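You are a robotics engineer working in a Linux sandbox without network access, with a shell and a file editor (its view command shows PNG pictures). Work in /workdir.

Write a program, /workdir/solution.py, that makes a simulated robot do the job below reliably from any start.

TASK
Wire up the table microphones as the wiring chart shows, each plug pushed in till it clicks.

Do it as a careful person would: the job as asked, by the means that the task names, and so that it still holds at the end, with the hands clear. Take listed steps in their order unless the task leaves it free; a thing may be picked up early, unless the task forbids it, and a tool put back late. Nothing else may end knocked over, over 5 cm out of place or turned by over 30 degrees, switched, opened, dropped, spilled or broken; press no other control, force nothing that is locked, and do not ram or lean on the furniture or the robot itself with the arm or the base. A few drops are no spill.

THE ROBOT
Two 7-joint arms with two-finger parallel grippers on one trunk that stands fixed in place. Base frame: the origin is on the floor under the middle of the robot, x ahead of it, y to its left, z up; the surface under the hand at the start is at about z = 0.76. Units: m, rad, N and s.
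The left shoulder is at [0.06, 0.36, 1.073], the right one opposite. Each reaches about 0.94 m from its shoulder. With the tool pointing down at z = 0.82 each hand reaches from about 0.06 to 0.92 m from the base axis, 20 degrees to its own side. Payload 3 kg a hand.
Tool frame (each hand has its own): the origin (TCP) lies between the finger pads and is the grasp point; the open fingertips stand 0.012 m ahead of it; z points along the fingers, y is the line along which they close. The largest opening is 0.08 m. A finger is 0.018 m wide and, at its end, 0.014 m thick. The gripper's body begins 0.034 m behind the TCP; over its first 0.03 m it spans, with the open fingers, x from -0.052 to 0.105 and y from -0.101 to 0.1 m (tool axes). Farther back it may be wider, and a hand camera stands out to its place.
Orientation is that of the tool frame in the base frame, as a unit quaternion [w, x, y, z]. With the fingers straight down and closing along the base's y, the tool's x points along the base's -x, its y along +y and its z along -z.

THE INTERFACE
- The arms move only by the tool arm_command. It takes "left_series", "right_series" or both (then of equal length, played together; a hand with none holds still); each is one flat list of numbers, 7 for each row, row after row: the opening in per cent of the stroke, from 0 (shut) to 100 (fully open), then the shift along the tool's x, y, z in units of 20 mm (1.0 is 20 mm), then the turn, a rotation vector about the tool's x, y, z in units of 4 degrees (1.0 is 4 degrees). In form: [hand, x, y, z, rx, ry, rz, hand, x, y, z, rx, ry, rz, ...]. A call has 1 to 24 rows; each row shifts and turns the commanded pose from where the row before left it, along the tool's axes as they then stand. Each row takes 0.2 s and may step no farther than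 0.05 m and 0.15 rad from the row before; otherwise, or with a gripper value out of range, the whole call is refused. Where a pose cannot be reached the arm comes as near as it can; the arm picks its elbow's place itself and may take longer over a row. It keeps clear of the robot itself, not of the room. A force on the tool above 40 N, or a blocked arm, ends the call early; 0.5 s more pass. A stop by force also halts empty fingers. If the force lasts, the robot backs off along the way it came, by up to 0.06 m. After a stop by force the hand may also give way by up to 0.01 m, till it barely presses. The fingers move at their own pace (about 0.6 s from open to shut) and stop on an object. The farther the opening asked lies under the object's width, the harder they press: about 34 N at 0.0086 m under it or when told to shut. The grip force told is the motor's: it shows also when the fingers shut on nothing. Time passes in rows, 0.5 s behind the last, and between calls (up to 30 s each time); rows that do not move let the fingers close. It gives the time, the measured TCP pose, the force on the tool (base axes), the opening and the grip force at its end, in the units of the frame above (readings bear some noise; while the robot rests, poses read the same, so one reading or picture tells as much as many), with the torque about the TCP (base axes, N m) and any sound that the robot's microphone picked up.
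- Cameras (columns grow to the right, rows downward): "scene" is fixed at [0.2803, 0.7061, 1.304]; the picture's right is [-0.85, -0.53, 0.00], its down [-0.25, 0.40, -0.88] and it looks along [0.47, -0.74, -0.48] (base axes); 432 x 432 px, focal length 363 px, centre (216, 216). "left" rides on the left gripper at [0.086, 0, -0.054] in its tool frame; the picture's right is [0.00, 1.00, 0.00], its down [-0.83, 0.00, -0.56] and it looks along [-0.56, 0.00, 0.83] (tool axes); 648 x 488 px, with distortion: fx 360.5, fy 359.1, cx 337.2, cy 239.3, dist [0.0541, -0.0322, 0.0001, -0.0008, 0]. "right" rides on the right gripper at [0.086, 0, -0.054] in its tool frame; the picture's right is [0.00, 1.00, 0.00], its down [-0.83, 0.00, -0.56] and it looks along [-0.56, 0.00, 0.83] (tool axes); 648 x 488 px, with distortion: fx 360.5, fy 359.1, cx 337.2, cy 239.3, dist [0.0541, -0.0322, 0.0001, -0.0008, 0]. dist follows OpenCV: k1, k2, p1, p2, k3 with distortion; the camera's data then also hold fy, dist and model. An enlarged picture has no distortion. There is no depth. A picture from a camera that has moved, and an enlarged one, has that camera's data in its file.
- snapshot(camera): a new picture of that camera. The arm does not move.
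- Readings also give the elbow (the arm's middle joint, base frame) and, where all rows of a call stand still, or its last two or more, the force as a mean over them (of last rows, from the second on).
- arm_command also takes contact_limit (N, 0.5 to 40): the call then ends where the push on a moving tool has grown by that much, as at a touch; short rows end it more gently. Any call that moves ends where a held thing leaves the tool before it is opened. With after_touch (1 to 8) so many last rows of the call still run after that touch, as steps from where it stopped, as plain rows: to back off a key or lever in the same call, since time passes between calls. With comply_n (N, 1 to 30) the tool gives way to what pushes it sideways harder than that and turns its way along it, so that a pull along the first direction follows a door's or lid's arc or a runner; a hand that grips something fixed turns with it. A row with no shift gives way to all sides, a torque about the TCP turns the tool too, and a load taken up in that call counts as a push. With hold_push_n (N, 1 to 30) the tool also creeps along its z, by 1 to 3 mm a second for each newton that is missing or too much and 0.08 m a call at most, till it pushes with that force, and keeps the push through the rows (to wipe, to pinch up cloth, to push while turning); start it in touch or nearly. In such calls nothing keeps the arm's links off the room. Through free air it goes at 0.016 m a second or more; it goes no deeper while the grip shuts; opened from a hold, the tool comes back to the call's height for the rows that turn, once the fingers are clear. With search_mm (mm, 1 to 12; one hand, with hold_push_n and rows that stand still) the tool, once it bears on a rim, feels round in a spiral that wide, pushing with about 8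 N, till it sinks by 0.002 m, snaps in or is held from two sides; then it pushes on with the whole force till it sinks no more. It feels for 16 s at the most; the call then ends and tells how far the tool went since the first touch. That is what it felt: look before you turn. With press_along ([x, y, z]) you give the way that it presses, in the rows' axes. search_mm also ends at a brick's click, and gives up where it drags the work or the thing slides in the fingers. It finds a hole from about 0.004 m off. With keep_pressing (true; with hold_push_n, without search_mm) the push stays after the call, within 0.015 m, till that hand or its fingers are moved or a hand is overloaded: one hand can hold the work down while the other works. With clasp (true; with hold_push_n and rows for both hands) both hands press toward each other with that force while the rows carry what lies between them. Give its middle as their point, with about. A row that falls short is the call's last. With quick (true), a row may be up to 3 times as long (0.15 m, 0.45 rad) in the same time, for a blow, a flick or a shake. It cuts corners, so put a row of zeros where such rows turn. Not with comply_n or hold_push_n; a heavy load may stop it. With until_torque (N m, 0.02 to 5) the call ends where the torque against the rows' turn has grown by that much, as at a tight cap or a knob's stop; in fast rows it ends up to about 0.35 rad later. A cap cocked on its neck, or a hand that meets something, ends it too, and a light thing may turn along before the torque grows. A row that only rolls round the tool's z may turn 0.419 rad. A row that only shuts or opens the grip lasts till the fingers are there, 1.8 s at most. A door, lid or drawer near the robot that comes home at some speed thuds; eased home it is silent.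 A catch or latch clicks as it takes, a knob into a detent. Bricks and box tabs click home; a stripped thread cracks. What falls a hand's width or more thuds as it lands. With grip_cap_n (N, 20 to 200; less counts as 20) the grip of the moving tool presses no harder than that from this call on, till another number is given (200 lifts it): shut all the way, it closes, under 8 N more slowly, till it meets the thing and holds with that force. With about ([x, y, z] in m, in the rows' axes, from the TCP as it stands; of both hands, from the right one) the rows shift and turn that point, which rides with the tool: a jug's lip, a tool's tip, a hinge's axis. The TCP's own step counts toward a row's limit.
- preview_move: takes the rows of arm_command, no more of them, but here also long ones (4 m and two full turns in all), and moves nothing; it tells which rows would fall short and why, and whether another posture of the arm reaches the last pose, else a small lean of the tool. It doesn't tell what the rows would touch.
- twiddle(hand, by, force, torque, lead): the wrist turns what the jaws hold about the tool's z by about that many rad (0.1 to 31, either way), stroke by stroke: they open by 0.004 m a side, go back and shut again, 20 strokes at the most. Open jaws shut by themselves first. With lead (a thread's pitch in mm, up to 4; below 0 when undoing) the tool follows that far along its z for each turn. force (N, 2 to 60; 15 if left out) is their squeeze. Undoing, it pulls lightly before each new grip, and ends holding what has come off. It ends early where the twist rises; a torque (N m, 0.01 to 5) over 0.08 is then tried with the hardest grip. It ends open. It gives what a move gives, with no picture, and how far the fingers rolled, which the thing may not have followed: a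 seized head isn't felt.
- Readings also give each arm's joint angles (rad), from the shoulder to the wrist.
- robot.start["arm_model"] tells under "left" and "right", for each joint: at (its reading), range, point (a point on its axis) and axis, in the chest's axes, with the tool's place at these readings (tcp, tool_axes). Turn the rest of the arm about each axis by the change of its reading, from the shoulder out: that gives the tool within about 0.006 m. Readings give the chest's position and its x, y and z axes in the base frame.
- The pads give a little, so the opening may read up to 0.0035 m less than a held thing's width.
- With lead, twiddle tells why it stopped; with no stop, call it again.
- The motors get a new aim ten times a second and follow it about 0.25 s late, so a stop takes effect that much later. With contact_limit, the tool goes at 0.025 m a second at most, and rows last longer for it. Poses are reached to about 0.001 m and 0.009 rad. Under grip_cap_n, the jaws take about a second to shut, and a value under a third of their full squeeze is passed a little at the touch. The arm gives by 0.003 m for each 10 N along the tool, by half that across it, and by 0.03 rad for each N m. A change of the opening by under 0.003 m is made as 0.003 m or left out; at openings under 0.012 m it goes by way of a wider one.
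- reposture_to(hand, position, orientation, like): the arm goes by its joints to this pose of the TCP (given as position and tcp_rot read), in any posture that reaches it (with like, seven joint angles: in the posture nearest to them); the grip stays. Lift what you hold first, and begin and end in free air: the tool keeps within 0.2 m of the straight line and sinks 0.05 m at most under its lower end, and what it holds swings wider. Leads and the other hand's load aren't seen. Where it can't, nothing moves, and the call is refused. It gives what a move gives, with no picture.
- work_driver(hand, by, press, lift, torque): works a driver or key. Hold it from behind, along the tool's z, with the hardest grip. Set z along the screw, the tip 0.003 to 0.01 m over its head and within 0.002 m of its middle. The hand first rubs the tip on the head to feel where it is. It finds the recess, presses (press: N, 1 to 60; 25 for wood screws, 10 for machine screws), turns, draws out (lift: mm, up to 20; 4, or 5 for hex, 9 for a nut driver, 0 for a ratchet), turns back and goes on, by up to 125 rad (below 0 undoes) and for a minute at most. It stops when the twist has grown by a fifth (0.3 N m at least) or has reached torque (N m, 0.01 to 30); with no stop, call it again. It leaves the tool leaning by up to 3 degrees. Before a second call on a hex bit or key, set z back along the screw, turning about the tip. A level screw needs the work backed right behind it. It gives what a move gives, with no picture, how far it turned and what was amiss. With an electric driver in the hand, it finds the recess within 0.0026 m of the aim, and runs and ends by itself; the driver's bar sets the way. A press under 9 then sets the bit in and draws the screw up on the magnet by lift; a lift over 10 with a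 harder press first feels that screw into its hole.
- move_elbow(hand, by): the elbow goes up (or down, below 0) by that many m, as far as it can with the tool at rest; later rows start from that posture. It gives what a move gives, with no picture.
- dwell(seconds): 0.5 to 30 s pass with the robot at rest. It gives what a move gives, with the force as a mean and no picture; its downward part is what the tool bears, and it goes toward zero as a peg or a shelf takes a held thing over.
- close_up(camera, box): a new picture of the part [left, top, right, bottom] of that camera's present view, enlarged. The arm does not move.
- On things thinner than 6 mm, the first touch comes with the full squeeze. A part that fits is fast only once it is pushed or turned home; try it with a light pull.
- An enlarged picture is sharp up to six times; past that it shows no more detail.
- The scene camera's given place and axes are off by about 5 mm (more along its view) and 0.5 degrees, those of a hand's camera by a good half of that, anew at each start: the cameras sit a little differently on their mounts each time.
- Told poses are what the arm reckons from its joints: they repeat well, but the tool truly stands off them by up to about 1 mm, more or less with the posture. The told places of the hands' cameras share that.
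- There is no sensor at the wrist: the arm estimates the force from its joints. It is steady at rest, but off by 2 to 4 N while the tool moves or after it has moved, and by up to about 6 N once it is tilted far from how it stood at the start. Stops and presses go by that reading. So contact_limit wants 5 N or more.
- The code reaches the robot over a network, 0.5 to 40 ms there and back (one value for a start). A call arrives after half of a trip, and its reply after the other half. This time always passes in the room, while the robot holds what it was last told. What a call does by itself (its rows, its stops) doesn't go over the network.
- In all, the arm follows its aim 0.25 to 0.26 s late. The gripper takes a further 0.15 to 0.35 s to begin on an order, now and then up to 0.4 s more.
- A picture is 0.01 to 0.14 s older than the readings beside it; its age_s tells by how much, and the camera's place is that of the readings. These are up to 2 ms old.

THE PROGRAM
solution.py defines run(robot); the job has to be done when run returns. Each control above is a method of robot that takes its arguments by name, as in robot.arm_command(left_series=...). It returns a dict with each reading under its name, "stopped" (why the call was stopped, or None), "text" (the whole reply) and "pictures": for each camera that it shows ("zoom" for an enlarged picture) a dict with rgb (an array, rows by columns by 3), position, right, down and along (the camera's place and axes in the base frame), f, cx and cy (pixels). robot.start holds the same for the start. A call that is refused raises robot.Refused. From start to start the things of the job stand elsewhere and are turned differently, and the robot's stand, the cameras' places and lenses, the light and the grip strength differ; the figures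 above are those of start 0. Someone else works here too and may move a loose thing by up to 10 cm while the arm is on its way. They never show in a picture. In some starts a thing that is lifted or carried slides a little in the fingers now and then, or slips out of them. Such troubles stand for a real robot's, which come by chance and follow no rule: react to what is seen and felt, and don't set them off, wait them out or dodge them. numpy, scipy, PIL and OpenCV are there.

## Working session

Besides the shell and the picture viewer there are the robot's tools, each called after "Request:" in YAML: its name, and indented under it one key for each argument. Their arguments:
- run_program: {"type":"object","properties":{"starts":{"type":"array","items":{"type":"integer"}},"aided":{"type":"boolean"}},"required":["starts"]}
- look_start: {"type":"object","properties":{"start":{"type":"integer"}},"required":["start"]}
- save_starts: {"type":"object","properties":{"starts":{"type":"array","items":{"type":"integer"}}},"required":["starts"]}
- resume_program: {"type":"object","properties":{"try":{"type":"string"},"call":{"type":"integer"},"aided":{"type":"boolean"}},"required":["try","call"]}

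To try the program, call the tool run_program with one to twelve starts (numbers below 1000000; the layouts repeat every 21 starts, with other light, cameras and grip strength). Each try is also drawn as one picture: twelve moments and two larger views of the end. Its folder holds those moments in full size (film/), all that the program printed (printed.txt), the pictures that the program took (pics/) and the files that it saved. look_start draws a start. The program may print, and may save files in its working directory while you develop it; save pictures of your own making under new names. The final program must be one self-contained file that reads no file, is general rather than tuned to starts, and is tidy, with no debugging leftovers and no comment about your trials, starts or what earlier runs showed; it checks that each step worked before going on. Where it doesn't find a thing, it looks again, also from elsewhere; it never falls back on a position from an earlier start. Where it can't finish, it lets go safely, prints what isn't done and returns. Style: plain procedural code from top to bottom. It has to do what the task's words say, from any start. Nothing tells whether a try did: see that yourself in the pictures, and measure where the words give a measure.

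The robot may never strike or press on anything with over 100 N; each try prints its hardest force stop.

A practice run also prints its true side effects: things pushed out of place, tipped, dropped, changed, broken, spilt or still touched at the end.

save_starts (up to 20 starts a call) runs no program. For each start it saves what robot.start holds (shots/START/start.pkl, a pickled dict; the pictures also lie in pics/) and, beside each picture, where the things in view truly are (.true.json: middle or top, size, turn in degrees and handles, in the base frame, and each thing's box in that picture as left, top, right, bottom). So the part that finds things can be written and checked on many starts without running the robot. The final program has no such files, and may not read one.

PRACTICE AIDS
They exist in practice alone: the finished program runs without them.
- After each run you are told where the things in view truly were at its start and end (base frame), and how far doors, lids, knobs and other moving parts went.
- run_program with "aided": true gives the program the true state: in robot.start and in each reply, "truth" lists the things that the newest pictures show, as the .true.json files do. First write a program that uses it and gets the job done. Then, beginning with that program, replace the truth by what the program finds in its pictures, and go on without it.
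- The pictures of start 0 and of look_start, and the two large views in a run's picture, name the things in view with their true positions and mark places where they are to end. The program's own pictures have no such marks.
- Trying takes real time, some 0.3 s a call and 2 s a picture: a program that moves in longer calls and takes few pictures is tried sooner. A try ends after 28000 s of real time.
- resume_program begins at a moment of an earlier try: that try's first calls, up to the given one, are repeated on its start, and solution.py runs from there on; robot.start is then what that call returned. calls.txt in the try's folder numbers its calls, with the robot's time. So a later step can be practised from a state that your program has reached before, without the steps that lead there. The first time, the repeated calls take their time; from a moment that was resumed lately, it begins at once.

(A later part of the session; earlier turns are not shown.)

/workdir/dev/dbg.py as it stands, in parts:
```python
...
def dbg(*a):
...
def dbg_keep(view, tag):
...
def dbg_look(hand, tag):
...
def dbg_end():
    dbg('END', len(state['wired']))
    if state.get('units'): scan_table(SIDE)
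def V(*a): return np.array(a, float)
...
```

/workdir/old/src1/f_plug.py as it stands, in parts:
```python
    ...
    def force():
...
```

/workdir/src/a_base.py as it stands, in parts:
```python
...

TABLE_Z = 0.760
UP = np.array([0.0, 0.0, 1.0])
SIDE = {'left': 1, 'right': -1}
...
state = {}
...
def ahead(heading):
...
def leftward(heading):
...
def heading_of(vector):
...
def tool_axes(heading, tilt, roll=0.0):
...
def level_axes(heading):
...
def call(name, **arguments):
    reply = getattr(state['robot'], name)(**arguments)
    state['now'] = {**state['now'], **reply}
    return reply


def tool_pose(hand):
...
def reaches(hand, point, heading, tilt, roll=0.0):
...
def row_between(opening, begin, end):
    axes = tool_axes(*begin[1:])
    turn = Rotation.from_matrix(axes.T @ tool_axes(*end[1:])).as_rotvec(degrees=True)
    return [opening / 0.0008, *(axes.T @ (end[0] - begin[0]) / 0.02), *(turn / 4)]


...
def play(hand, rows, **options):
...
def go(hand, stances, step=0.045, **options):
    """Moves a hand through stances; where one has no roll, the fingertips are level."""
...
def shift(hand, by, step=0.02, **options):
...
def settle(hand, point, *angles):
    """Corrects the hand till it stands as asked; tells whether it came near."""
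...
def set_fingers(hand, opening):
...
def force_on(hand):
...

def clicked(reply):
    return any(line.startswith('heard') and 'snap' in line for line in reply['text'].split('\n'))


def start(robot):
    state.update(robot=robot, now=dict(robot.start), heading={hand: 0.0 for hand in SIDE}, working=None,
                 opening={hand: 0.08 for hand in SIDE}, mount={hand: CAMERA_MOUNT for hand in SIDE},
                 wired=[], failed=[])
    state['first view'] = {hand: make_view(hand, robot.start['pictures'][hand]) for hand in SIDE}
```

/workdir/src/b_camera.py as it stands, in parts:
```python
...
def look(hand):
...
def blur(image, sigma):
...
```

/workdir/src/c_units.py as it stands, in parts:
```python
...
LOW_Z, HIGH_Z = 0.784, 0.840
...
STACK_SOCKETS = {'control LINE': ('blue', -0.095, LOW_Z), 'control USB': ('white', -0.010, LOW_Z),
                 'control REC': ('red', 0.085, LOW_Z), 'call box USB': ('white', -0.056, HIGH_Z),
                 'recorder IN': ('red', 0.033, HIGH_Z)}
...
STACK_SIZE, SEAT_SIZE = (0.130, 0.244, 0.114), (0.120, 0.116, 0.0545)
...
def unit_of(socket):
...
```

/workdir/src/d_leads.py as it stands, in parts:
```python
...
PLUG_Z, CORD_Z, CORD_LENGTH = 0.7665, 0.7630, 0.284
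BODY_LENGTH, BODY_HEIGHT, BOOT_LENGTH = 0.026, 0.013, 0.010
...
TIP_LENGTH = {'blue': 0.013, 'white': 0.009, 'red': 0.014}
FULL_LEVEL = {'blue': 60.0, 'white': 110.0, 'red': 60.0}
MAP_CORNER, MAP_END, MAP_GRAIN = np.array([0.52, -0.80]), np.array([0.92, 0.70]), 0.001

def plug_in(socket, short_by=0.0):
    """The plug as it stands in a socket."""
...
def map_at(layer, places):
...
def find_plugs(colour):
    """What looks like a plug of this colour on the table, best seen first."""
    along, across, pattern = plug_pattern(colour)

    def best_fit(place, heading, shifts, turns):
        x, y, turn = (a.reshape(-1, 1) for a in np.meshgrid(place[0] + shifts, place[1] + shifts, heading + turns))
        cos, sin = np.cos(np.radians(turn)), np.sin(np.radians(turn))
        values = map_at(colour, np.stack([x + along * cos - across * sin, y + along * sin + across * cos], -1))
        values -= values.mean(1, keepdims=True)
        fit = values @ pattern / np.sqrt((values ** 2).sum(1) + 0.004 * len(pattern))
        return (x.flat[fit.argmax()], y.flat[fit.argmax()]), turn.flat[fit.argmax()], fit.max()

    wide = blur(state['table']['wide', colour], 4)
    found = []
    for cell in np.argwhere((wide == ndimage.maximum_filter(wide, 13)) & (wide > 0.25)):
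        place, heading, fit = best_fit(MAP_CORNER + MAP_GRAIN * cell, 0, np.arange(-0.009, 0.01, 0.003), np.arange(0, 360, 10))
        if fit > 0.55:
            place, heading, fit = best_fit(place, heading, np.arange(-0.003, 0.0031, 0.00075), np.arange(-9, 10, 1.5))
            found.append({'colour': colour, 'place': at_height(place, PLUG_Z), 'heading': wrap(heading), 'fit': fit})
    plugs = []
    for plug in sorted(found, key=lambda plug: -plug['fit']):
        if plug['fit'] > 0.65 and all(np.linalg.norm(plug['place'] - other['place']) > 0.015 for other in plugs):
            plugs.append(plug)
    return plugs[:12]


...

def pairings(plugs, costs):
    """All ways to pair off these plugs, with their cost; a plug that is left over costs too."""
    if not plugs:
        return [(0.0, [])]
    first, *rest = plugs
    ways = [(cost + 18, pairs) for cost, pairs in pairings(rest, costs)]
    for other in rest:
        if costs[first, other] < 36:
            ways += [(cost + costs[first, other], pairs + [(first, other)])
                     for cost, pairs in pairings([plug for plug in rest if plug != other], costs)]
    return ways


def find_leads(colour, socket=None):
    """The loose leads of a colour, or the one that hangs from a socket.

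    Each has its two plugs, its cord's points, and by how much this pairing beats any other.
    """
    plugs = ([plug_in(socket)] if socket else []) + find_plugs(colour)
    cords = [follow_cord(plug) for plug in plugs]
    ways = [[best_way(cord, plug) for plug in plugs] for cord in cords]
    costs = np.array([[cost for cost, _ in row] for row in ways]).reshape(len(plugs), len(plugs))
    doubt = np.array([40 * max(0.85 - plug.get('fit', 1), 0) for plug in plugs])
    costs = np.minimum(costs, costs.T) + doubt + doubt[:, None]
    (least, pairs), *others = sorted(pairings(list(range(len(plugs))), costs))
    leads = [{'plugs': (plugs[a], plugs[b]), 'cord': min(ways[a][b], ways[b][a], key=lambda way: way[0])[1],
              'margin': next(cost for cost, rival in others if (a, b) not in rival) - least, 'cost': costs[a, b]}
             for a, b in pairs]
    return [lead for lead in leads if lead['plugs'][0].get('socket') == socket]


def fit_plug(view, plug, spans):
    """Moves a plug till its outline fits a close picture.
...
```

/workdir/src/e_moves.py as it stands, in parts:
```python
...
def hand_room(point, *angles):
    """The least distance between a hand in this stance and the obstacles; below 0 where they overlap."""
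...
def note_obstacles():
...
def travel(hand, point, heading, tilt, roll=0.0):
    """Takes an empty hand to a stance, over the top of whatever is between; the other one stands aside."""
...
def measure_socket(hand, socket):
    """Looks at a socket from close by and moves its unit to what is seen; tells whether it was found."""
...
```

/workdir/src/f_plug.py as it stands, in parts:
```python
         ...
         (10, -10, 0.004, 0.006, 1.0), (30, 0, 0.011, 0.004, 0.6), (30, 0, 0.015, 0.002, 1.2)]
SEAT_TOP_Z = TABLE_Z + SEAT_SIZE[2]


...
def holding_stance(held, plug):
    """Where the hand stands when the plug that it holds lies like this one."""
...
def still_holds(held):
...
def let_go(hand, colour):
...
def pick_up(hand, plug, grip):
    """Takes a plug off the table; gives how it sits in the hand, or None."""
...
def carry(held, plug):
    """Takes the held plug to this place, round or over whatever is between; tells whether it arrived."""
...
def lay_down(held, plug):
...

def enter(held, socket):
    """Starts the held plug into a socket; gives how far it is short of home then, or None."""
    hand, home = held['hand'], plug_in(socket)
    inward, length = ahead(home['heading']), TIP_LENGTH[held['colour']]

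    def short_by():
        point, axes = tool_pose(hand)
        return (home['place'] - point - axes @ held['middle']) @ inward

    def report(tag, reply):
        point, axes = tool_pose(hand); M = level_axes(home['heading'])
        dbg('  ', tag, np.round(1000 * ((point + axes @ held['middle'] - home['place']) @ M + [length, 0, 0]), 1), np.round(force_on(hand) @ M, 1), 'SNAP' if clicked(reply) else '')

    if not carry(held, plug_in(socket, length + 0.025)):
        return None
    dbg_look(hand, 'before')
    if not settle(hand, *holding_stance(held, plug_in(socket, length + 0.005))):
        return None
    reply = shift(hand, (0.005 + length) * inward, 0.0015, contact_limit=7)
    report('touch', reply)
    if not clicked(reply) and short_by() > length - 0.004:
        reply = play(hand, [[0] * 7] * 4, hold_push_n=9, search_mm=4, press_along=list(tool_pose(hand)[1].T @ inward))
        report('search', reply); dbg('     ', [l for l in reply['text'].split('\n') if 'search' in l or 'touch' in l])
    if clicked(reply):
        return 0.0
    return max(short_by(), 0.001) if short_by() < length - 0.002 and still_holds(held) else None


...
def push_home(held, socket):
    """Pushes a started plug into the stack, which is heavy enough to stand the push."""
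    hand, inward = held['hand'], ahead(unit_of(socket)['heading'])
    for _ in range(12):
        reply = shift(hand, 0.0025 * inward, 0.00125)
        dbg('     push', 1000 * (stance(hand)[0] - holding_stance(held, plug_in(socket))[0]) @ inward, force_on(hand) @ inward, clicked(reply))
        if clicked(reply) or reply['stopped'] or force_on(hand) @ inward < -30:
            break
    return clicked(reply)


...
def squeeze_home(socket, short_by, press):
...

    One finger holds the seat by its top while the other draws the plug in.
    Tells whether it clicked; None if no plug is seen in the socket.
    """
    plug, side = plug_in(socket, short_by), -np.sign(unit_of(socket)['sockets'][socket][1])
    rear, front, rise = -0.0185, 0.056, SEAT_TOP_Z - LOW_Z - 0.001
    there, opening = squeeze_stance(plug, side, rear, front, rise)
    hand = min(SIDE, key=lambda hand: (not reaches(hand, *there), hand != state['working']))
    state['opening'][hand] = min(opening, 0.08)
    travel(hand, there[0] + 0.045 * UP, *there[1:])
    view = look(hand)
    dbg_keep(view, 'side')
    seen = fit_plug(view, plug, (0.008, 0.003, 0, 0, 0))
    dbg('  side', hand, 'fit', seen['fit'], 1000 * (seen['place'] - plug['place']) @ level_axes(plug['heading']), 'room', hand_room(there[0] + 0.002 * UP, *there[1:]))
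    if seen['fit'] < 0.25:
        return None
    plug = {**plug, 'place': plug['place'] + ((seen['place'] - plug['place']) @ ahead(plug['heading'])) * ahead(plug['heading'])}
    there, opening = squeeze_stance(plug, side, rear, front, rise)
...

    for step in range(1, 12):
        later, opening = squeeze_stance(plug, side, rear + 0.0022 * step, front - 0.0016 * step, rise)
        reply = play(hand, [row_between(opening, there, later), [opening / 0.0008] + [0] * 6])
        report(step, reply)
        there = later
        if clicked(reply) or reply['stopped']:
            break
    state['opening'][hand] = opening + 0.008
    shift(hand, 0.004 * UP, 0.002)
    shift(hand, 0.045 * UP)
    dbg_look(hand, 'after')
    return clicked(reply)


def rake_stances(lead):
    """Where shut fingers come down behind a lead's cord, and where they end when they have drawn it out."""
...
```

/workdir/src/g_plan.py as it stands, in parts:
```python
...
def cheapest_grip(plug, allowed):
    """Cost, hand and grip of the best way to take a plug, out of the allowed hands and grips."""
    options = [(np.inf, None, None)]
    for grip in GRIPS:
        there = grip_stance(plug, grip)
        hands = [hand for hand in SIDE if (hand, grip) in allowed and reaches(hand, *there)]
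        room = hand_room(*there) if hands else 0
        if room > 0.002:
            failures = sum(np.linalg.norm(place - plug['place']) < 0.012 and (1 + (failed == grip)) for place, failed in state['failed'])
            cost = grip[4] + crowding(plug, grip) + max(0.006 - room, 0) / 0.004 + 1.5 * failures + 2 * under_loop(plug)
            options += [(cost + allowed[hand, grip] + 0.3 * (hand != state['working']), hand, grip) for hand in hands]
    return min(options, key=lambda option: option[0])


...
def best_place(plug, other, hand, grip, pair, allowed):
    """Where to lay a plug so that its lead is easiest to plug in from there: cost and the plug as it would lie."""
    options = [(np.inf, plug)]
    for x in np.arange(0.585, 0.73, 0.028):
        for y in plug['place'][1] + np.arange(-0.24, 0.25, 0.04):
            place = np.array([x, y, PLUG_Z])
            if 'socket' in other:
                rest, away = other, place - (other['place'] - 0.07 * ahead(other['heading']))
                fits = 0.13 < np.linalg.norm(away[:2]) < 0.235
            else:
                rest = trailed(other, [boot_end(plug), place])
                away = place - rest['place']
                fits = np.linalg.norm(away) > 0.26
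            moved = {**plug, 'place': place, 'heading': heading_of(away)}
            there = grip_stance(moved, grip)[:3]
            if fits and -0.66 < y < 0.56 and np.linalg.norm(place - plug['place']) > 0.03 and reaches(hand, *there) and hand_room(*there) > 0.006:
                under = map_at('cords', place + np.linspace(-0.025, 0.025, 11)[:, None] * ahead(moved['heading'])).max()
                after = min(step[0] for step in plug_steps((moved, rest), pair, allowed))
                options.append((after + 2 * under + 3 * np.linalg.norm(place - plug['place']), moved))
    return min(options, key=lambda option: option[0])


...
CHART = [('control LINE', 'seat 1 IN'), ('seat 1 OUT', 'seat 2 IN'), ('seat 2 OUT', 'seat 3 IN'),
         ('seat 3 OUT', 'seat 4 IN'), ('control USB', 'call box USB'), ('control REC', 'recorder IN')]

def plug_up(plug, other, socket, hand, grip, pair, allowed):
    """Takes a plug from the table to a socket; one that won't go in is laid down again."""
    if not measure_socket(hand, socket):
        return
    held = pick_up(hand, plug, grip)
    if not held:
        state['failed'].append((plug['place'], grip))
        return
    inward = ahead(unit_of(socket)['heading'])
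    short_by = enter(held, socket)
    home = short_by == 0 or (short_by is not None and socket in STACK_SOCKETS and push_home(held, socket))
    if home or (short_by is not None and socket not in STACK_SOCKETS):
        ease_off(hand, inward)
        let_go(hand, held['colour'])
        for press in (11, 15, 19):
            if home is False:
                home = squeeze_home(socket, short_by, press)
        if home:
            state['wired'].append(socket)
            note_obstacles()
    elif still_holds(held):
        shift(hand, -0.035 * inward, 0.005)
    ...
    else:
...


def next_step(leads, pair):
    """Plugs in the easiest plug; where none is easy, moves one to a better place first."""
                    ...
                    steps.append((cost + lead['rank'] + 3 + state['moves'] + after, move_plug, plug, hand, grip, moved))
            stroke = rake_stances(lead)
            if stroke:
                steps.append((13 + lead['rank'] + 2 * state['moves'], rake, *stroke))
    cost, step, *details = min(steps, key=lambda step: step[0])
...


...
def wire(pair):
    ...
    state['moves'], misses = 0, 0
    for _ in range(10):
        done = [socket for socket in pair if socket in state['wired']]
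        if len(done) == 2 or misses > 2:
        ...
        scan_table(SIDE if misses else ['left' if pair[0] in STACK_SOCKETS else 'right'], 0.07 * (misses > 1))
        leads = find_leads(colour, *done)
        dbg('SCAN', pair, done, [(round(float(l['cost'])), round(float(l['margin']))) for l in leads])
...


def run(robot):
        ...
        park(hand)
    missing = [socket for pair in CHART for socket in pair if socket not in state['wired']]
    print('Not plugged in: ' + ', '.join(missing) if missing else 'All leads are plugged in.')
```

```bash
cd /workdir && cp -r src old/src2 && python3 - <<'E'
import re
def sub(f,a,b,cnt=1):
    s=open(f).read(); assert s.count(a)>=1,(f,a); open(f,'w').write(s.replace(a,b,cnt))
def between(f,a,b,new):
    s=open(f).read(); i=s.index(a); j=s.index(b,i) if b else len(s); open(f,'w').write(s[:i]+new+s[j:])
A='src/a_base.py'
sub(A,"""    state['now'] = {**state['now'], **reply}
""","""    state['now'] = {**state['now'], **reply}
    state['clicked'] |= any(line.startswith('heard') and 'snap' in line for line in reply['text'].split('\\n'))
""")
between(A,"def clicked(reply)","def start(robot)","")
sub(A,"wired=[], failed=[])","wired=[], unlatched=[], failed=[], clicked=False)")
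sub(A,"return [opening / 0.0008, *(","return [min(opening / 0.0008, 100), *(")
sub(A,"""    state['opening'][hand] = opening
    return play(hand, [[opening / 0.0008, 0, 0, 0, 0, 0, 0]])""","""    state['opening'][hand] = min(opening, 0.08)
    return play(hand, [[state['opening'][hand] / 0.0008, 0, 0, 0, 0, 0, 0]])""")

D='src/d_leads.py'
sub(D,"np.array([0.52, -0.80])","np.array([0.48, -0.80])")
sub(D,"""    wide = blur(state['table']['wide', colour], 4)
""","""    wide = blur(state['table']['wide', colour], 4)
    wide[:int((TABLE_EDGE_X - 0.015 - MAP_CORNER[0]) / MAP_GRAIN)] = 0
""")
sub(A,"TABLE_Z = 0.760","TABLE_Z, TABLE_EDGE_X = 0.760, 0.545")
between(D,"def pairings(","def find_leads",'''def pairings(plugs, costs, limit):
    """All ways to pair off these plugs, with their cost; two plugs that are left over cost as much as the limit."""
    if not plugs:
        return [(0.0, [])]
    first, *rest = plugs
    ways = [(cost + limit / 2, pairs) for cost, pairs in pairings(rest, costs, limit)]
    for other in rest:
        if costs[first, other] < limit:
            ways += [(cost + costs[first, other], pairs + [(first, other)])
                     for cost, pairs in pairings([plug for plug in rest if plug != other], costs, limit)]
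    return ways


''')
sub(D,"def find_leads(colour, socket=None):","def find_leads(colour, socket=None, limit=36):")
sub(D,"pairings(list(range(len(plugs))), costs))","pairings(list(range(len(plugs))), costs, limit))")

F='src/f_plug.py'
sub(F,"SEAT_TOP_Z = TABLE_Z + SEAT_SIZE[2]\n","""# Where a plug is tried at its socket: how far left of and above the place that was seen.
TRIES = [(0, 0), (0, -0.001), (0, 0.001), (0.001, 0), (-0.001, 0), (0, -0.0023), (0, 0.0023)]
# In a squeeze: how far beside the plug's axis the fingers are, and how far the seat's top is over the lower one.
SQUEEZE_ASIDE, SQUEEZE_RISE = 0.0138, TABLE_Z + SEAT_SIZE[2] - LOW_Z - 0.001
""")
between(F,"def enter(held, socket)",None,'''def depth_in(held, socket):
    """How far the held plug's tip is past a socket's mouth."""
    point, axes = tool_pose(held['hand'])
    touching = plug_in(socket, TIP_LENGTH[held['colour']])
    return (point + axes @ held['middle'] - touching['place']) @ ahead(touching['heading'])


def ease_off(hand, inward):
    """Takes the push off a hand, whose arm has given under it."""
    shift(hand, 0.0002 * min(force_on(hand) @ inward, 0) * inward)


def push_home(held, socket):
    """Pushes the held plug till it clicks, with less force than would move the stack."""
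    hand, inward = held['hand'], ahead(unit_of(socket)['heading'])
    # A tilted hand gives way upward under a push, which would cock the plug in its socket.
    rise = 0.000075 * np.sin(np.radians(2 * held['tilt']))
    push = allowed_for = 0.0
    for _ in range(12):
        if state['clicked'] or push > 26 or depth_in(held, socket) > TIP_LENGTH[held['colour']] + 0.004:
            break
        stopped = shift(hand, 0.002 * inward - rise * (push - allowed_for) * UP, 0.001)['stopped']
        allowed_for, push = push, -force_on(hand) @ inward
        dbg('     push', 1000 * depth_in(held, socket), push, state['clicked'])
        if stopped:
            break
    ease_off(hand, inward)


def insert(held, socket):
    """Feels the held plug into a socket; tells whether it went in.  In the stack it has then clicked home too."""
    hand, length, axes = held['hand'], TIP_LENGTH[held['colour']], level_axes(unit_of(socket)['heading'])
    inward, rim = axes[:, 0], 0.0
    if not carry(held, plug_in(socket, length + 0.025)):
        return False
    dbg_look(hand, 'before')
    state['clicked'] = False
    for left, up in TRIES:
        before = plug_in(socket, length + 0.004)
        before['place'] += axes @ [0, left, up]
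        if not (still_holds(held) and settle(hand, *holding_stance(held, before))):
            break
        shift(hand, (0.004 + length) * inward, 0.001, contact_limit=7)
        depth = depth_in(held, socket)
        dbg('   touch', 1000 * depth, 1000 * left, 1000 * up, np.round(force_on(hand) @ axes, 1), state['clicked'])
        if socket in STACK_SOCKETS and depth > -0.0005:
            push_home(held, socket)
        elif socket not in STACK_SOCKETS and depth > rim + 0.0027:
            if depth < 0.0055:
                shift(hand, 0.004 * inward, 0.001)
                dbg('   deeper', 1000 * depth_in(held, socket), np.round(force_on(hand) @ axes, 1))
            ease_off(hand, inward)
            unit_of(socket)['place'] = unit_of(socket)['place'] + left * axes[:, 1]
            return True
        if state['clicked']:
            return True
        rim = max(rim, depth)
        shift(hand, -(depth_in(held, socket) + 0.005) * inward, 0.003)
    shift(hand, -0.025 * inward, 0.005)
    return False


def squeeze_stance(plug, aside, step):
    """A hand set across a seat's face, and its opening, after so many steps of a squeeze.

    One fingertip is beside the plug's boot, the other on the seat's top.
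    """
    axes = level_axes(plug['heading'])
    low = plug['place'] + axes @ [-0.0175 + 0.0022 * step, aside, 0.001]
    high = plug['place'] + axes @ [0.0565 - 0.0016 * step, aside, 0.001 + SQUEEZE_RISE]
    angles = plug['heading'] + 90, 0, -np.degrees(np.arcsin(SQUEEZE_RISE / np.linalg.norm(high - low)))
    return ((low + high) / 2 - 0.012 * tool_axes(*angles)[:, 2], *angles), np.linalg.norm(high - low)


def see_started(hand, plug, side):
    """Looks at a plug that stands in a seat; gives it as if it stood straight and how far its tail is left of that, or None."""
    axes = level_axes(plug['heading'])
    there, state['opening'][hand] = squeeze_stance(plug, side * SQUEEZE_ASIDE, 0)
    travel(hand, there[0] + 0.045 * UP, *there[1:])
    view = look(hand)
    dbg_keep(view, 'side')
    seen = fit_plug(view, plug, (0.012, 0.007, 0, 11, 0))
    along, left, _ = (seen['place'] - plug['place']) @ axes
    lean = np.sin(np.radians(seen['heading'] - plug['heading']))
    mouth = left + (BODY_LENGTH / 2 + 0.005) * lean
    dbg('  side', hand, 'fit', seen['fit'], 1000 * along, 1000 * mouth, seen['heading'] - plug['heading'])
    if seen['fit'] < 0.25:
        return None
    return {**plug, 'place': plug['place'] + axes @ [along, mouth - np.clip(mouth, -0.0012, 0.0012), 0]}, -(BODY_LENGTH + 0.005) * lean


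def squeeze(hand, plug, side, tail, press):
    """Draws a started plug in with one finger, while the other bears on the seat's top with this force."""
    aside = side * (SQUEEZE_ASIDE + min(side * tail, 0))
    wide, _ = squeeze_stance(plug, side * (SQUEEZE_ASIDE + 0.003 + max(1.6 * side * tail, 0)), 0)
    there, _ = squeeze_stance(plug, aside, 0)
    go(hand, [(wide[0] + 0.03 * UP, *wide[1:]), (wide[0] + 0.003 * UP, *wide[1:])], 0.012)
    settle(hand, there[0] + 0.003 * UP, *there[1:])
    unloaded = force_on(hand)[2]
    shift(hand, -0.007 * UP, 0.003)
    for _ in range(5):
        missing = press - (force_on(hand)[2] - unloaded)
        if missing < 1.5:
            break
        shift(hand, -min(missing / 1800, 0.004) * UP, 0.003)
    for step in range(1, 11):
        later, opening = squeeze_stance(plug, aside, step)
        stopped = play(hand, [row_between(opening, there, later), row_between(opening, later, later)])['stopped']
        there = later
        point, axes = tool_pose(hand)
        fingertip = point + axes @ [0, state['now'][hand + '_opening'] / 2, 0.012]
        dbg('    ', step, np.round(1000 * (fingertip - plug['place']) @ level_axes(plug['heading']), 1), np.round(force_on(hand) @ level_axes(plug['heading']), 1), state['now'][hand + '_grasp_force'], 'SNAP' if state['clicked'] else '')
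        if state['clicked'] or stopped or (fingertip - plug['place']) @ ahead(plug['heading']) > -0.002:
            break
    set_fingers(hand, state['now'][hand + '_opening'] + 0.006)
    shift(hand, 0.05 * UP)


def squeeze_home(socket):
    """Squeezes a started plug home in a seat, which would slide away from a plain push.

    Tells whether a plug is seen in the socket.
    """
    plug, inner = plug_in(socket, 0.006), -np.sign(unit_of(socket)['sockets'][socket][1])
    there, _ = squeeze_stance(plug, inner * SQUEEZE_ASIDE, 0)
    hand = min(SIDE, key=lambda hand: (not reaches(hand, *there), hand != state['working']))
    for press in (11, 14, 17, 17):
        if state['clicked']:
            break
        seen = see_started(hand, plug, inner)
        if not seen:
            return False
        plug, tail = seen
        # The finger goes on the side that the plug leans to, and so sets it straight.
        outer, _ = squeeze_stance(plug, -inner * (SQUEEZE_ASIDE + 0.008), 0)
        side = -inner if inner * tail < -0.001 and hand_room(outer[0] + 0.01 * UP, *outer[1:]) > 0.003 else inner
        dbg('   squeeze', 'inner' if side == inner else 'OUTER', 1000 * tail * side)
        squeeze(hand, plug, side, tail, press)
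    return True


def best_stroke(lead):
    """How to draw a lead's cord aside with shut fingers, so that a loose plug comes to lie better: hand, begin and end."""
    cord = np.column_stack([lead['cord'], np.full(len(lead['cord']), TABLE_Z + 0.0155)])
    loose = [plug['place'] for plug in lead['plugs'] if 'socket' not in plug]
    fixed = [plug['place'] for plug in lead['plugs'] if 'socket' in plug]
    strokes = [(np.inf, None)]
    for before, spot, after in zip(cord[2::2], cord[4::2], cord[6::2]):
        for across in (leftward(heading_of(after - before)), leftward(heading_of(before - after))):
            begin = spot - (0.014 + 0.006 * abs(across[1])) * across
            end = begin + np.clip(begin[0] - 0.62, 0.06, 0.10) * across
            if end[0] < TABLE_EDGE_X + 0.035 or any(np.linalg.norm(end - place) > CORD_LENGTH - 0.03 for place in fixed):
                continue
            hands = [hand for hand in SIDE if reaches(hand, begin, 0, 20) and reaches(hand, end, 0, 20)]
            if hands and min(hand_room(begin, 0, 20), hand_room(end, 0, 20)) > 0.003:
                cost = (20 * (abs(end[0] - 0.64) - abs(spot[0] - 0.64))
                        + 10 * abs(min(np.linalg.norm(spot - place) for place in loose) - 0.07)
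                        + 3 * map_at('plugs', np.linspace(begin, end, 12)).max() + map_at('cords', begin[None])[0]
                        + sum(np.linalg.norm(place - begin) < 0.025 for place, grip in state['failed'] if not grip))
                strokes.append((cost, (hands[0], begin, end)))
    return min(strokes, key=lambda stroke: stroke[0])[1]


def rake(hand, begin, end):
    state['failed'].append((begin, None))
    state['opening'][hand] = 0.0
    travel(hand, begin + 0.02 * UP, 0, 20)
    if not shift(hand, -0.02 * UP, 0.004, contact_limit=9)['stopped']:
        shift(hand, end - begin, 0.005, contact_limit=9)
    shift(hand, 0.04 * UP)
''')

G='src/g_plan.py'
sub(G,"for place, failed in state['failed'])","for place, failed in state['failed'] if failed)")
sub(G,"+ 1.5 * failures","+ 3.5 * failures")
sub(G,"""                under = map_at('cords', place + np.linspace(-0.025, 0.025, 11)[:, None] * ahead(moved['heading'])).max()
""","""                patch = place + np.stack(np.meshgrid(*[np.linspace(-1, 1, 13)] * 2, 0), -1) * [0.03, 0.018, 0] @ level_axes(moved['heading']).T
                under = 2 * map_at('cords', patch[4:-4]).max() + 15 * map_at('plugs', patch).max()
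""")
sub(G,"options.append((after + 2 * under +","options.append((after + under +")
between(G,"def plug_up(","def next_step",'''def note_wired(socket):
    state['wired'].append(socket)
    if not state['clicked']:
        state['unlatched'].append(socket)
    note_obstacles()


def plug_up(plug, other, socket, hand, grip, pair, allowed):
    """Takes a plug from the table to a socket; one that won't go in is laid down again."""
    if not measure_socket(hand, socket):
        dbg('  socket not seen')
        state['clicked'] = False
        if socket not in STACK_SOCKETS and squeeze_home(socket):
            note_wired(socket)
        return
    held = pick_up(hand, plug, grip)
    if not held:
        state['failed'].append((plug['place'], grip))
    elif insert(held, socket):
        let_go(hand, held['colour'])
        dbg_front(hand, socket)
        if state['clicked'] or squeeze_home(socket):
            note_wired(socket)
    elif still_holds(held):
        lay_down(held, best_place(plug, other, hand, grip, pair, allowed)[1])
    else:
        let_go(hand, held['colour'])


''')
sub(G,"""            stroke = rake_stances(lead)
            if stroke:
                steps.append((13 +""","""            stroke = best_stroke(lead)
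            if stroke:
                steps.append((12 +""")
sub(G,"for _ in range(10):\n        done","for _ in range(12):\n        done")
sub(G,"leads = find_leads(colour, *done)","leads = find_leads(colour, *done, limit=36 + 18 * misses)")
sub(G,"""    missing = [socket for pair in CHART for socket in pair if socket not in state['wired']]""",
"""    missing = [socket for pair in CHART for socket in pair if socket not in state['wired'] or socket in state['unlatched']]""")
E
cat >> dev/dbg.py <<'E'
def dbg_front(hand, socket):
    if socket not in STACK_SOCKETS: dbg_look(hand, 'front')
E
sed -i "s/    if state.get('units'): scan_table(SIDE)/    if state.get('units'):\n        for hand, stops in (('left', (0.26, 0.0)), ('right', (-0.25, -0.52))):\n            for y in stops: travel(hand, np.array([0.62, y, 0.925]), 0, 22); dbg_look(hand, 'end')/" dev/dbg.py
cat > dev/lg.py <<'E'
import sys,re,glob
for d in sorted(glob.glob(f'/workdir/runs/{sys.argv[1]}')):
    print('==',d.split('/')[-1]); t0=float(sys.argv[2]) if len(sys.argv)>2 else 0; t1=float(sys.argv[3]) if len(sys.argv)>3 else 1e9
    sq=[]; push=[]; line=''
    def flush():
        global sq,push,line
        if sq: line+=' sq'+sq[-1]; sq=[]
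        if push: line+=' push '+' '.join(push[-3:]); push=[]
    for l in open(d+'/log.txt'):
        m=re.match(r'\[(\d+)\|(\d+)\|c(\d+)\] +(.*)',l.rstrip())
        if not m: continue
        t,n,c,b=m.groups()
        if not t0<=float(t)<=t1: continue
        N=[float(x) for x in re.findall(r'-?\d+\.?\d*(?:e-?\d+)?',b)]
        if re.match(r'\d+ \[',b):
            sq.append(f"{N[0]:.0f}:{N[1]:.0f}/{N[2]:.1f}"+('*' if 'SNAP' in b else f' g{N[7]:.0f}')); continue
        if b.startswith('push'): push.append(f"{N[0]:.0f}:{N[1]:.0f}"+('*' if 'True' in b else '')); continue
        flush()
        if b.startswith('SCAN'): print(line); line=f"[{t}|{n}|c{c}]"+(' NONE' if b.endswith('[]') else '')
        elif b.startswith('step'):
            b=re.sub(r"[\[\]',]",'',re.sub(r' of .*','',b[5:])); w=b.split()
            if w[0]=='plug_up':
                m=re.search(r'(seat \d \w+|control \w+|call box USB|recorder IN) (\w)\w+ (\d+) (-?\d+) (\S+)',b)
                line+=f" {m[1].replace('seat ','S').replace('control ','')} {m[2].upper()}{m[3]}{'r' if m[4]!='0' else ''}{'b' if m[5]=='0.015' else ''} c{float(w[2]):.0f} @{float(w[3]):.2f},{float(w[4]):.2f},{float(w[5]):.0f}"
            else: line+=' '+re.sub(r'(\.\d\d)\d+',r'\1',b).replace('0.','.').replace('cost ','c')[:80]
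        elif b.startswith('socket not'): line+=' |SOCKET NOT SEEN'
        elif b.startswith('socket'): line+=f" |sock {N[-3]:.0f},{N[-2]:.0f},{N[-1]:.0f}" if max(map(abs,N[-3:]))>2.5 else ''
        elif b.startswith('hover'): line+=f" |hov {N[0]:.2f}" if N[0]<0.42 else ''
        elif b.startswith('gripped'): line+=f" w{1000*N[0]:.1f}" if not (14.7<1000*N[0]<15.4 or 11.7<1000*N[0]<12.4) else ''
        elif b.startswith('carry'): line+=f" way{N[0]:.0f}" if N[0] else ''
        elif b.startswith('stopped'): line+='' if 'as much as was asked' in b else ' STOP'+('40' if 'at 40' in b else '('+b.split('hand):')[-1][:45]+')')
        elif b.startswith('touch'): line+=f" t{N[0]:.1f}"+('*' if 'True' in b else '')
        elif b.startswith('deeper'): line+=f">{N[0]:.1f}"
        elif b.startswith('side'): line+=f" |side{n}"+(f" f{N[0]:.2f}" if N[0]<0.42 else '')+f" {N[1]:.0f},{N[2]:.1f},{N[3]:.0f}"
        elif b.startswith('squeeze'): line+=' OUTER' if 'OUTER' in b else ''
        elif b.startswith('['): pass
        else: line+=' |'+b[:110]
    flush(); print(line)
E
dev/mk.sh; python3 dev/t_plan.py 3 2>&1 | tail -12
```

```text
Traceback (most recent call last):
  File "/workdir/dev/t_plan.py", line 14, in <module>
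    print(s,[ (n,[h for h in g['SIDE'] if g['reaches'](h,*g['squeeze_stance'](g['plug_in'](n,.006),-1 if 'IN' in n else 1,-.0185,.056,.0295)[0])]) for n in ('seat 1 IN','seat 1 OUT','seat 4 IN')])
                                                          ~~~~~~~~~~~~~~~~~~~^^^^^^^^^^^^^^^^^^^^^^^^^^^^^^^^^^^^^^^^^^^^^^^^^^^^^^^^^^^^^^^
TypeError: squeeze_stance() takes 3 positional arguments but 5 were given
```

```bash
cd /workdir && sed -i '14d' dev/t_plan.py && cat dev/t_plan.py && python3 dev/t_plan.py 3 2>&1 | tail -12
```

```text
import sys; sys.path.insert(0,'/workdir/dev')
from data import *
g=load_src(); S=g['state']
def f(x):
    if isinstance(x,(float,np.floating)): return round(float(x),2)
    if isinstance(x,(np.ndarray,tuple,list)): return [f(y) for y in x]
    return x
g['dbg']=lambda *a: print('  ',*[f(x) for x in a])
for n in ('plug_up','move_plug','rake'):
    fn=lambda *a:None; fn.__name__=n; g[n]=fn
for s in map(int,sys.argv[1:]):
    over,units,true=layout(g,s); S.update(units=units,wired=[],failed=[],working='left',moves=0); g['note_obstacles']()
    S['table']=g['map_table']([g['mark_colours'](v) for v in over]); t0=time.time()
    for pair in (g['CHART'][0],g['CHART'][1],g['CHART'][4],g['CHART'][5]):
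        L=g['find_leads'](g['plug_in'](pair[0])['colour'])
        g['next_step'](L,pair)
    print('   t',round(time.time()-t0))
    step plug_up cost 6.04 [[[0.69, 0.01], -90.0], [[0.69, 0.33], 88.5], 'seat 1 IN', 'left', [20, 0, 0.01, 0.01, 0.0]] of [6.0, 6.6, 8.5, 8.8, 10.0, 10.0]
    step plug_up cost 4.49 [[[0.68, -0.18], 91.5], [[0.69, -0.51], -87.0], 'seat 1 OUT', 'right', [20, 0, 0.01, 0.01, 0.0]] of [4.5, 4.8, 5.1, 5.3, 6.3, 6.7]
    step rake cost 12.0 ['left', [0.74, 0.04, 0.78], [0.64, 0.03, 0.78]] of [12.0, 13.0, inf, inf, inf]
    step plug_up cost 3.09 [[[0.66, 0.26], 90.0], [[0.67, -0.06], -88.5], 'control REC', 'left', [30, 0, 0.01, 0.0, 1.2]] of [3.1, 10.7, inf]
   t 10
```

Request:
run_program:
  starts: [42,43,44,46]
  aided: true

```text
start 42: the program ran to its end; ended at 1036 s after 798 calls; force stops 1, the hardest at 48 N; side effects: none; picture: runs/030_start42/film.png
truly, at the start (base frame, m): red audio lead middle [0.609, 0.162, 0.763]; red audio plug middle [0.624, 0.326, 0.766], turned -5.0 degrees; red audio plug middle [0.594, -0.002, 0.766], turned 175.0 degrees; white usb lead middle [0.705, 0.183, 0.763]; white usb plug middle [0.761, 0.335, 0.766], turned -20.0 degrees; white usb plug middle [0.648, 0.031, 0.766], turned 160.0 degrees; blue network lead middle [0.733, 0.087, 0.763]; blue network plug middle [0.767, 0.246, 0.766], turned -4.0 degrees; blue network plug middle [0.691, -0.07, 0.766], turned 170.0 degrees; blue network lead middle [0.701, -0.482, 0.763]; blue network plug middle [0.725, -0.319, 0.766], turned -9.0 degrees; blue network plug middle [0.677, -0.645, 0.766], turned 171.0 degrees; blue network lead middle [0.609, -0.4, 0.763]; blue network plug middle [0.582, -0.238, 0.766],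 turned 9.0 degrees; blue network plug middle [0.635, -0.563, 0.766], turned -171.0 degrees; blue network lead middle [0.671, -0.33, 0.763]
truly, at the end (base frame, m): red audio lead middle [0.676, 0.183, 0.802]; red audio plug middle [0.766, 0.218, 0.784], turned -90.0 degrees; red audio plug middle [0.766, 0.166, 0.84], turned -89.0 degrees; white usb lead middle [0.677, 0.09, 0.801]; white usb plug middle [0.764, 0.123, 0.784], turned -90.0 degrees; white usb plug middle [0.764, 0.076, 0.84], turned -89.0 degrees; blue network lead middle [0.687, -0.006, 0.772]; blue network plug middle [0.767, 0.038, 0.784], turned -91.0 degrees; blue network plug middle [0.786, -0.043, 0.784], turned -89.0 degrees; blue network lead middle [0.647, -0.44, 0.777]; blue network plug middle [0.57, -0.376, 0.77], turned -128.0 degrees; blue network plug middle [0.769, -0.494, 0.784], turned 84.0 degrees; blue network lead middle [0.71, -0.352, 0.783]; blue network plug middle [0.789, -0.256, 0.784], turned -88.0 degrees; blue network plug middle [0.769, -0.376, 0.784], turned -80.0 degrees; blue network lead middle [0.698, -0.142, 0.773]
Not plugged in: seat 3 OUT

start 43: the program ran to its end; ended at 745 s after 613 calls; force stops 3, the hardest at 40 N; side effects: none; picture: runs/030_start43/film.png
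truly, at the start (base frame, m): red audio lead middle [0.607, 0.075, 0.763]; red audio plug middle [0.603, 0.24, 0.766], turned 1.0 degrees; red audio plug middle [0.611, -0.09, 0.766], turned -179.0 degrees; white usb lead middle [0.685, 0.107, 0.763]; white usb plug middle [0.648, 0.265, 0.766], turned 8.0 degrees; white usb plug middle [0.736, -0.047, 0.766], turned -163.0 degrees; blue network lead middle [0.706, 0.009, 0.765]; blue network plug middle [0.701, 0.172, 0.766], turned 10.0 degrees; blue network plug middle [0.686, -0.154, 0.766], turned 171.0 degrees; blue network lead middle [0.731, -0.312, 0.763]; blue network plug middle [0.724, -0.148, 0.766], turned 1.0 degrees; blue network plug middle [0.743, -0.476, 0.766], turned -176.0 degrees; blue network lead middle [0.609, -0.39, 0.763]; blue network plug middle [0.58, -0.228, 0.766], turned 10.0 degrees; blue network plug middle [0.637, -0.552, 0.766], turned -170.0 degrees; blue network lead middle [0.715, -0.414, 0.763]
truly, at the end (base frame, m): red audio lead middle [0.656, 0.16, 0.802]; red audio plug middle [0.732, 0.218, 0.784], turned -74.0 degrees; red audio plug middle [0.747, 0.168, 0.84], turned -74.0 degrees; white usb lead middle [0.681, 0.072, 0.802]; white usb plug middle [0.757, 0.126, 0.784], turned -75.0 degrees; white usb plug middle [0.769, 0.081, 0.84], turned -74.0 degrees; blue network lead middle [0.691, -0.012, 0.772]; blue network plug middle [0.782, 0.045, 0.784], turned -75.0 degrees; blue network plug middle [0.776, -0.041, 0.783], turned -84.0 degrees; blue network lead middle [0.736, -0.453, 0.773]; blue network plug middle [0.813, -0.422, 0.784], turned -88.0 degrees; blue network plug middle [0.834, -0.509, 0.784], turned -106.0 degrees; blue network lead middle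 [0.71, -0.155, 0.773]; blue network plug middle [0.78, -0.103, 0.784], turned -89.0 degrees; blue network plug middle [0.815, -0.196, 0.784], turned -87.0 degrees; blue network lead middle [0.744, -0.348, 0.78]
All leads are plugged in.

start 44: the program ran to its end; ended at 2370 s after 1787 calls; force stops 0; side effects: mic rack was pushed out of place; picture: runs/030_start44/film.png
truly, at the start (base frame, m): red audio lead middle [0.627, -0.005, 0.763]; red audio plug middle [0.613, 0.159, 0.766], turned 5.0 degrees; red audio plug middle [0.64, -0.169, 0.766], turned -175.0 degrees; white usb lead middle [0.654, 0.076, 0.763]; white usb plug middle [0.662, 0.238, 0.766], turned -3.0 degrees; white usb plug middle [0.646, -0.086, 0.766], turned 177.0 degrees; blue network lead middle [0.699, 0.061, 0.763]; blue network plug middle [0.701, 0.225, 0.766], turned -1.0 degrees; blue network plug middle [0.698, -0.104, 0.766], turned 179.0 degrees; blue network lead middle [0.664, -0.371, 0.764]; blue network plug middle [0.722, -0.217, 0.766], turned -20.0 degrees; blue network plug middle [0.606, -0.525, 0.767], turned 160.0 degrees; blue network lead middle [0.628, -0.4, 0.763]; blue network plug middle [0.602, -0.238, 0.766], turned 9.0 degrees; blue network plug middle [0.654, -0.563, 0.766], turned -171.0 degrees; blue network lead middle [0.763, -0.452, 0.763]
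truly, at the end (base frame, m): red audio lead middle [0.829, 0.23, 0.768]; red audio plug middle [0.979, 0.205, 0.784], turned -128.0 degrees; red audio plug middle [0.678, 0.181, 0.766], turned 111.0 degrees; white usb lead middle [0.898, 0.178, 0.821]; white usb plug middle [0.892, 0.096, 0.84], turned -131.0 degrees; white usb plug middle [0.92, 0.132, 0.784], turned -130.0 degrees; blue network lead middle [0.76, 0.016, 0.772]; blue network plug middle [0.868, 0.063, 0.784], turned -126.0 degrees; blue network plug middle [0.791, -0.083, 0.784], turned -91.0 degrees; blue network lead middle [0.699, -0.352, 0.772]; blue network plug middle [0.796, -0.312, 0.784], turned -84.0 degrees; blue network plug middle [0.777, -0.402, 0.784], turned -87.0 degrees; blue network lead middle [0.71, -0.218, 0.768]; blue network plug middle [0.791, -0.148, 0.784], turned -89.0 degrees; blue network plug middle [0.675, -0.204, 0.77], turned 62.0 degrees; blue network lead middle [0.703, -0.507, 0.773]
Not plugged in: seat 2 IN, recorder IN

start 46: the program ran to its end; ended at 916 s after 716 calls; force stops 0; side effects: mic lead1 a on the floor; mic lead1 b on the floor; picture: runs/030_start46/film.png
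truly, at the start (base frame, m): red audio lead middle [0.647, 0.127, 0.763]; red audio plug middle [0.669, 0.291, 0.766], turned -8.0 degrees; red audio plug middle [0.625, -0.036, 0.766], turned 172.0 degrees; white usb lead middle [0.727, 0.188, 0.763]; white usb plug middle [0.739, 0.35, 0.766], turned -4.0 degrees; white usb plug middle [0.698, 0.028, 0.766], turned 164.0 degrees; blue network lead middle [0.73, 0.116, 0.764]; blue network plug middle [0.721, 0.28, 0.767], turned 4.0 degrees; blue network plug middle [0.73, -0.048, 0.766], turned 177.0 degrees; blue network lead middle [0.618, -0.398, 0.763]; blue network plug middle [0.618, -0.233, 0.766], turned 0.0 degrees; blue network plug middle [0.618, -0.562, 0.766], turned -180.0 degrees; blue network lead middle [0.75, -0.319, 0.763]; blue network plug middle [0.744, -0.155, 0.766], turned 2.0 degrees; blue network plug middle [0.755, -0.483, 0.766], turned -178.0 degrees; blue network lead middle [0.666, -0.299, 0.763]
truly, at the end (base frame, m): red audio lead middle [0.479, 0.225, 0.007]; red audio plug middle [0.353, 0.147, 0.006], turned -104.0 degrees; red audio plug middle [0.512, 0.371, 0.007], turned -76.0 degrees; white usb lead middle [0.681, 0.131, 0.803]; white usb plug middle [0.765, 0.171, 0.784], turned -85.0 degrees; white usb plug middle [0.769, 0.125, 0.84], turned -84.0 degrees; blue network lead middle [0.694, 0.046, 0.773]; blue network plug middle [0.775, 0.087, 0.784], turned -87.0 degrees; blue network plug middle [0.792, 0.016, 0.784], turned -88.0 degrees; blue network lead middle [0.726, -0.254, 0.773]; blue network plug middle [0.802, -0.208, 0.784], turned -94.0 degrees; blue network plug middle [0.825, -0.304, 0.784], turned -89.0 degrees; blue network lead middle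 [0.745, -0.414, 0.773]; blue network plug middle [0.823, -0.366, 0.784], turned -93.0 degrees; blue network plug middle [0.843, -0.463, 0.784], turned -86.0 degrees; blue network lead middle [0.711, -0.09, 0.773]
Not plugged in: control REC, recorder IN
```

```bash
cd /workdir; python3 dev/lg.py '030_start4[23]' | cut -c1-300
```

```text
== 030_start42

[21|7|c16] rake c12.0 left .72 .03 .77 .63 .07 .77
[38|10|c26] S1 IN L30 c12 @0.67,-0.03,-67 |sock -3,-0,1 t8.7 |side16 1,1.3,-1 sq5:-11/-12.5*
[99|19|c72] rake c14.0 left .71 .12 .77 .62 .15 .77
[117|22|c82] LINE L30 c5 @0.64,0.20,76 t8.9 push 11:7 12:11 14:10*
[161|29|c115] S1 OUT R20 c2 @0.65,-0.17,102 t8.8 |side35 -2,0.6,-1 sq7:-5/15.5*
[220|38|c160] S2 IN R20 c0 @0.66,-0.35,-86 t5.2>5.9 |side44 -1,2.1,-1 sq5:-7/-13.4*
[278|47|c205] S2 OUT R20 c3 @0.58,-0.24,100 t9.3 |side53 -1,0.7,-0 sq6:-6/14.8*
[331|56|c246] S3 IN R20 c0 @0.63,-0.49,-96 t5.6 |side62 -1,0.2,-0 sq5:-7/-14.1*
[384|65|c288] S3 OUT R10r c4 @0.73,-0.32,80 |sock 4,0,1 w15.6 t-2.2 t-0.7 t-0.7 t-0.6 t0.5 t-1.0 t-2.3
[451|72|c340] S3 OUT R20 c2 @0.58,-0.40,127 |sock 0,-19,11 |hov 0.39 w12.5 t-2.9 t-2.3 t-2.2 t-1.5 t-2.9 t-1.5 t-2.0
[518|79|c397] S4 IN R20 c7 @0.70,-0.35,-57 |sock 3,-1,-6 |hov 0.38
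[540|84|c415] S4 IN R10 c10 @0.71,-0.35,-58 |hov 0.42 w12.5 t4.0>4.9 |side90 f0.02 12,5.3,10
[578|93|c446] rake c12.0 right .72 -.45 .77 .64 -.52 .77
[597|96|c456] S4 IN R20 c10 @0.67,-0.59,-67 |hov 0.39 t11.4 |side102 -1,3.9,-4 sq3:-13/-13.5 g9 STOP( the force on the tool passed its limit at 48) sq4:-14/-12.8 g0 |side103 2,-1.6,-4 sq6:-7/-13.3*
[668|106|c514] rake c14.0 right .56 -.38 .77 .59 -.42 .77
[685|109|c524] rake c16.0 right .58 -.38 .77 .63 -.41 .77
[702|112|c534] S3 OUT R20 c4 @0.65,-0.39,16 |hov 0.33 w12.5 t3.0>3.3 |side118 f0.05 11,1.6,6
[739|121|c565] NONE
[754|127|c578] S3 OUT R10r c3 @0.73,-0.42,-67 |hov 0.33 w12.5 t0.7 t1.4 t1.5 t1.8 t1.5 t3.3 t3.7
[832|134|c636] rake c18.0 right .61 -.37 .77 .62 -.43 .77
[847|137|c646] move_plug c9.0 .61 .04 -91.5 left 20 0 .00 .00 .0 .58 -.19 -105.4
[873|142|c666] USB L30 c5 @0.66,0.12,72 |hov 0.40 t3.1 push 5:12 7:10 10:8*
[912|149|c698] call box USB L20 c1 @0.59,-0.12,-103 t1.3 push 4:8 4:12 7:11*
[949|156|c728] REC L30 c2 @0.62,0.32,84 t2.5 push 7:14 10:13 12:13*
[989|163|c761] recorder IN L20 c0 @0.59,-0.01,-94 t1.3 push 6:15 7:19 11:15* |END 11
== 030_start43

[20|7|c16] rake c12.0 left .72 .10 .77 .62 .08 .77
[37|10|c26] S1 IN L20 c7 @0.69,-0.16,-70 t5.8 |side16 0,0.7,-1 sq5:-9/-14.1 g11 STOP40 sq6:-7/-13.7 g4 |side17 5,0.3,0 sq5:-8/-12.3*
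[112|20|c88] LINE L30 c4 @0.64,0.18,70 t4.8 push 10:10 11:14 13:14*
[152|27|c120] S1 OUT R10r c3 @0.73,-0.15,90 |sock 3,2,-2 t1.8 t0.8 t2.0 t1.2 t1.9 t-0.3 t2.6
[223|34|c177] S1 OUT R20 c4 @0.58,-0.23,102 t9.1 |side40 -1,-0.3,1 sq6:-8/14.3 g10 STOP40 sq7:-6/14.1 g4 |side41 6,0.2,-2 sq5:-8/14.7*
[294|44|c235] S2 IN R20 c0 @0.62,-0.35,-93 t5.1>5.4 |side50 -1,4.7,-1 sq6:-7/-13.8*
[348|53|c280] S2 OUT R20 c2 @0.70,-0.25,97 t3.2>5.4 |side59 -2,0.1,1 sq7:-5/14.5*
[404|62|c325] S3 IN R20 c0 @0.72,-0.51,-73 t6.3 |side68 -1,-0.1,-1 sq9:-1/-15.1*
[462|71|c373] S4 IN R20 c5 @0.73,-0.39,-47 t3.1>5.9 |side77 -2,-0.5,-8 sq8:-3/-10.3*
[515|80|c420] S3 OUT R20 c3 @0.67,-0.25,108 |sock 4,2,-0 t9.5 |side86 0,-0.2,-5 sq7:-6/14.0 g10 STOP40 sq8:-4/13.7 g5 |side87 8,-0.5,-2 sq4:-11/13.4*
[590|90|c482] USB L30 c8 @0.64,0.26,73 t2.7 push 4:10 6:9 8:12*
[626|97|c514] call box USB L20 c2 @0.72,-0.08,-17 |sock -4,-1,0 t4.9 push 6:16 9:13 11:14*
[662|104|c547] REC L30 c3 @0.60,0.24,90 t7.8 push 8:9 9:12 12:8*
[699|111|c578] recorder IN L20 c1 @0.61,-0.06,-94 t11.8 push 13:9 15:9 17:10* |END 12
```

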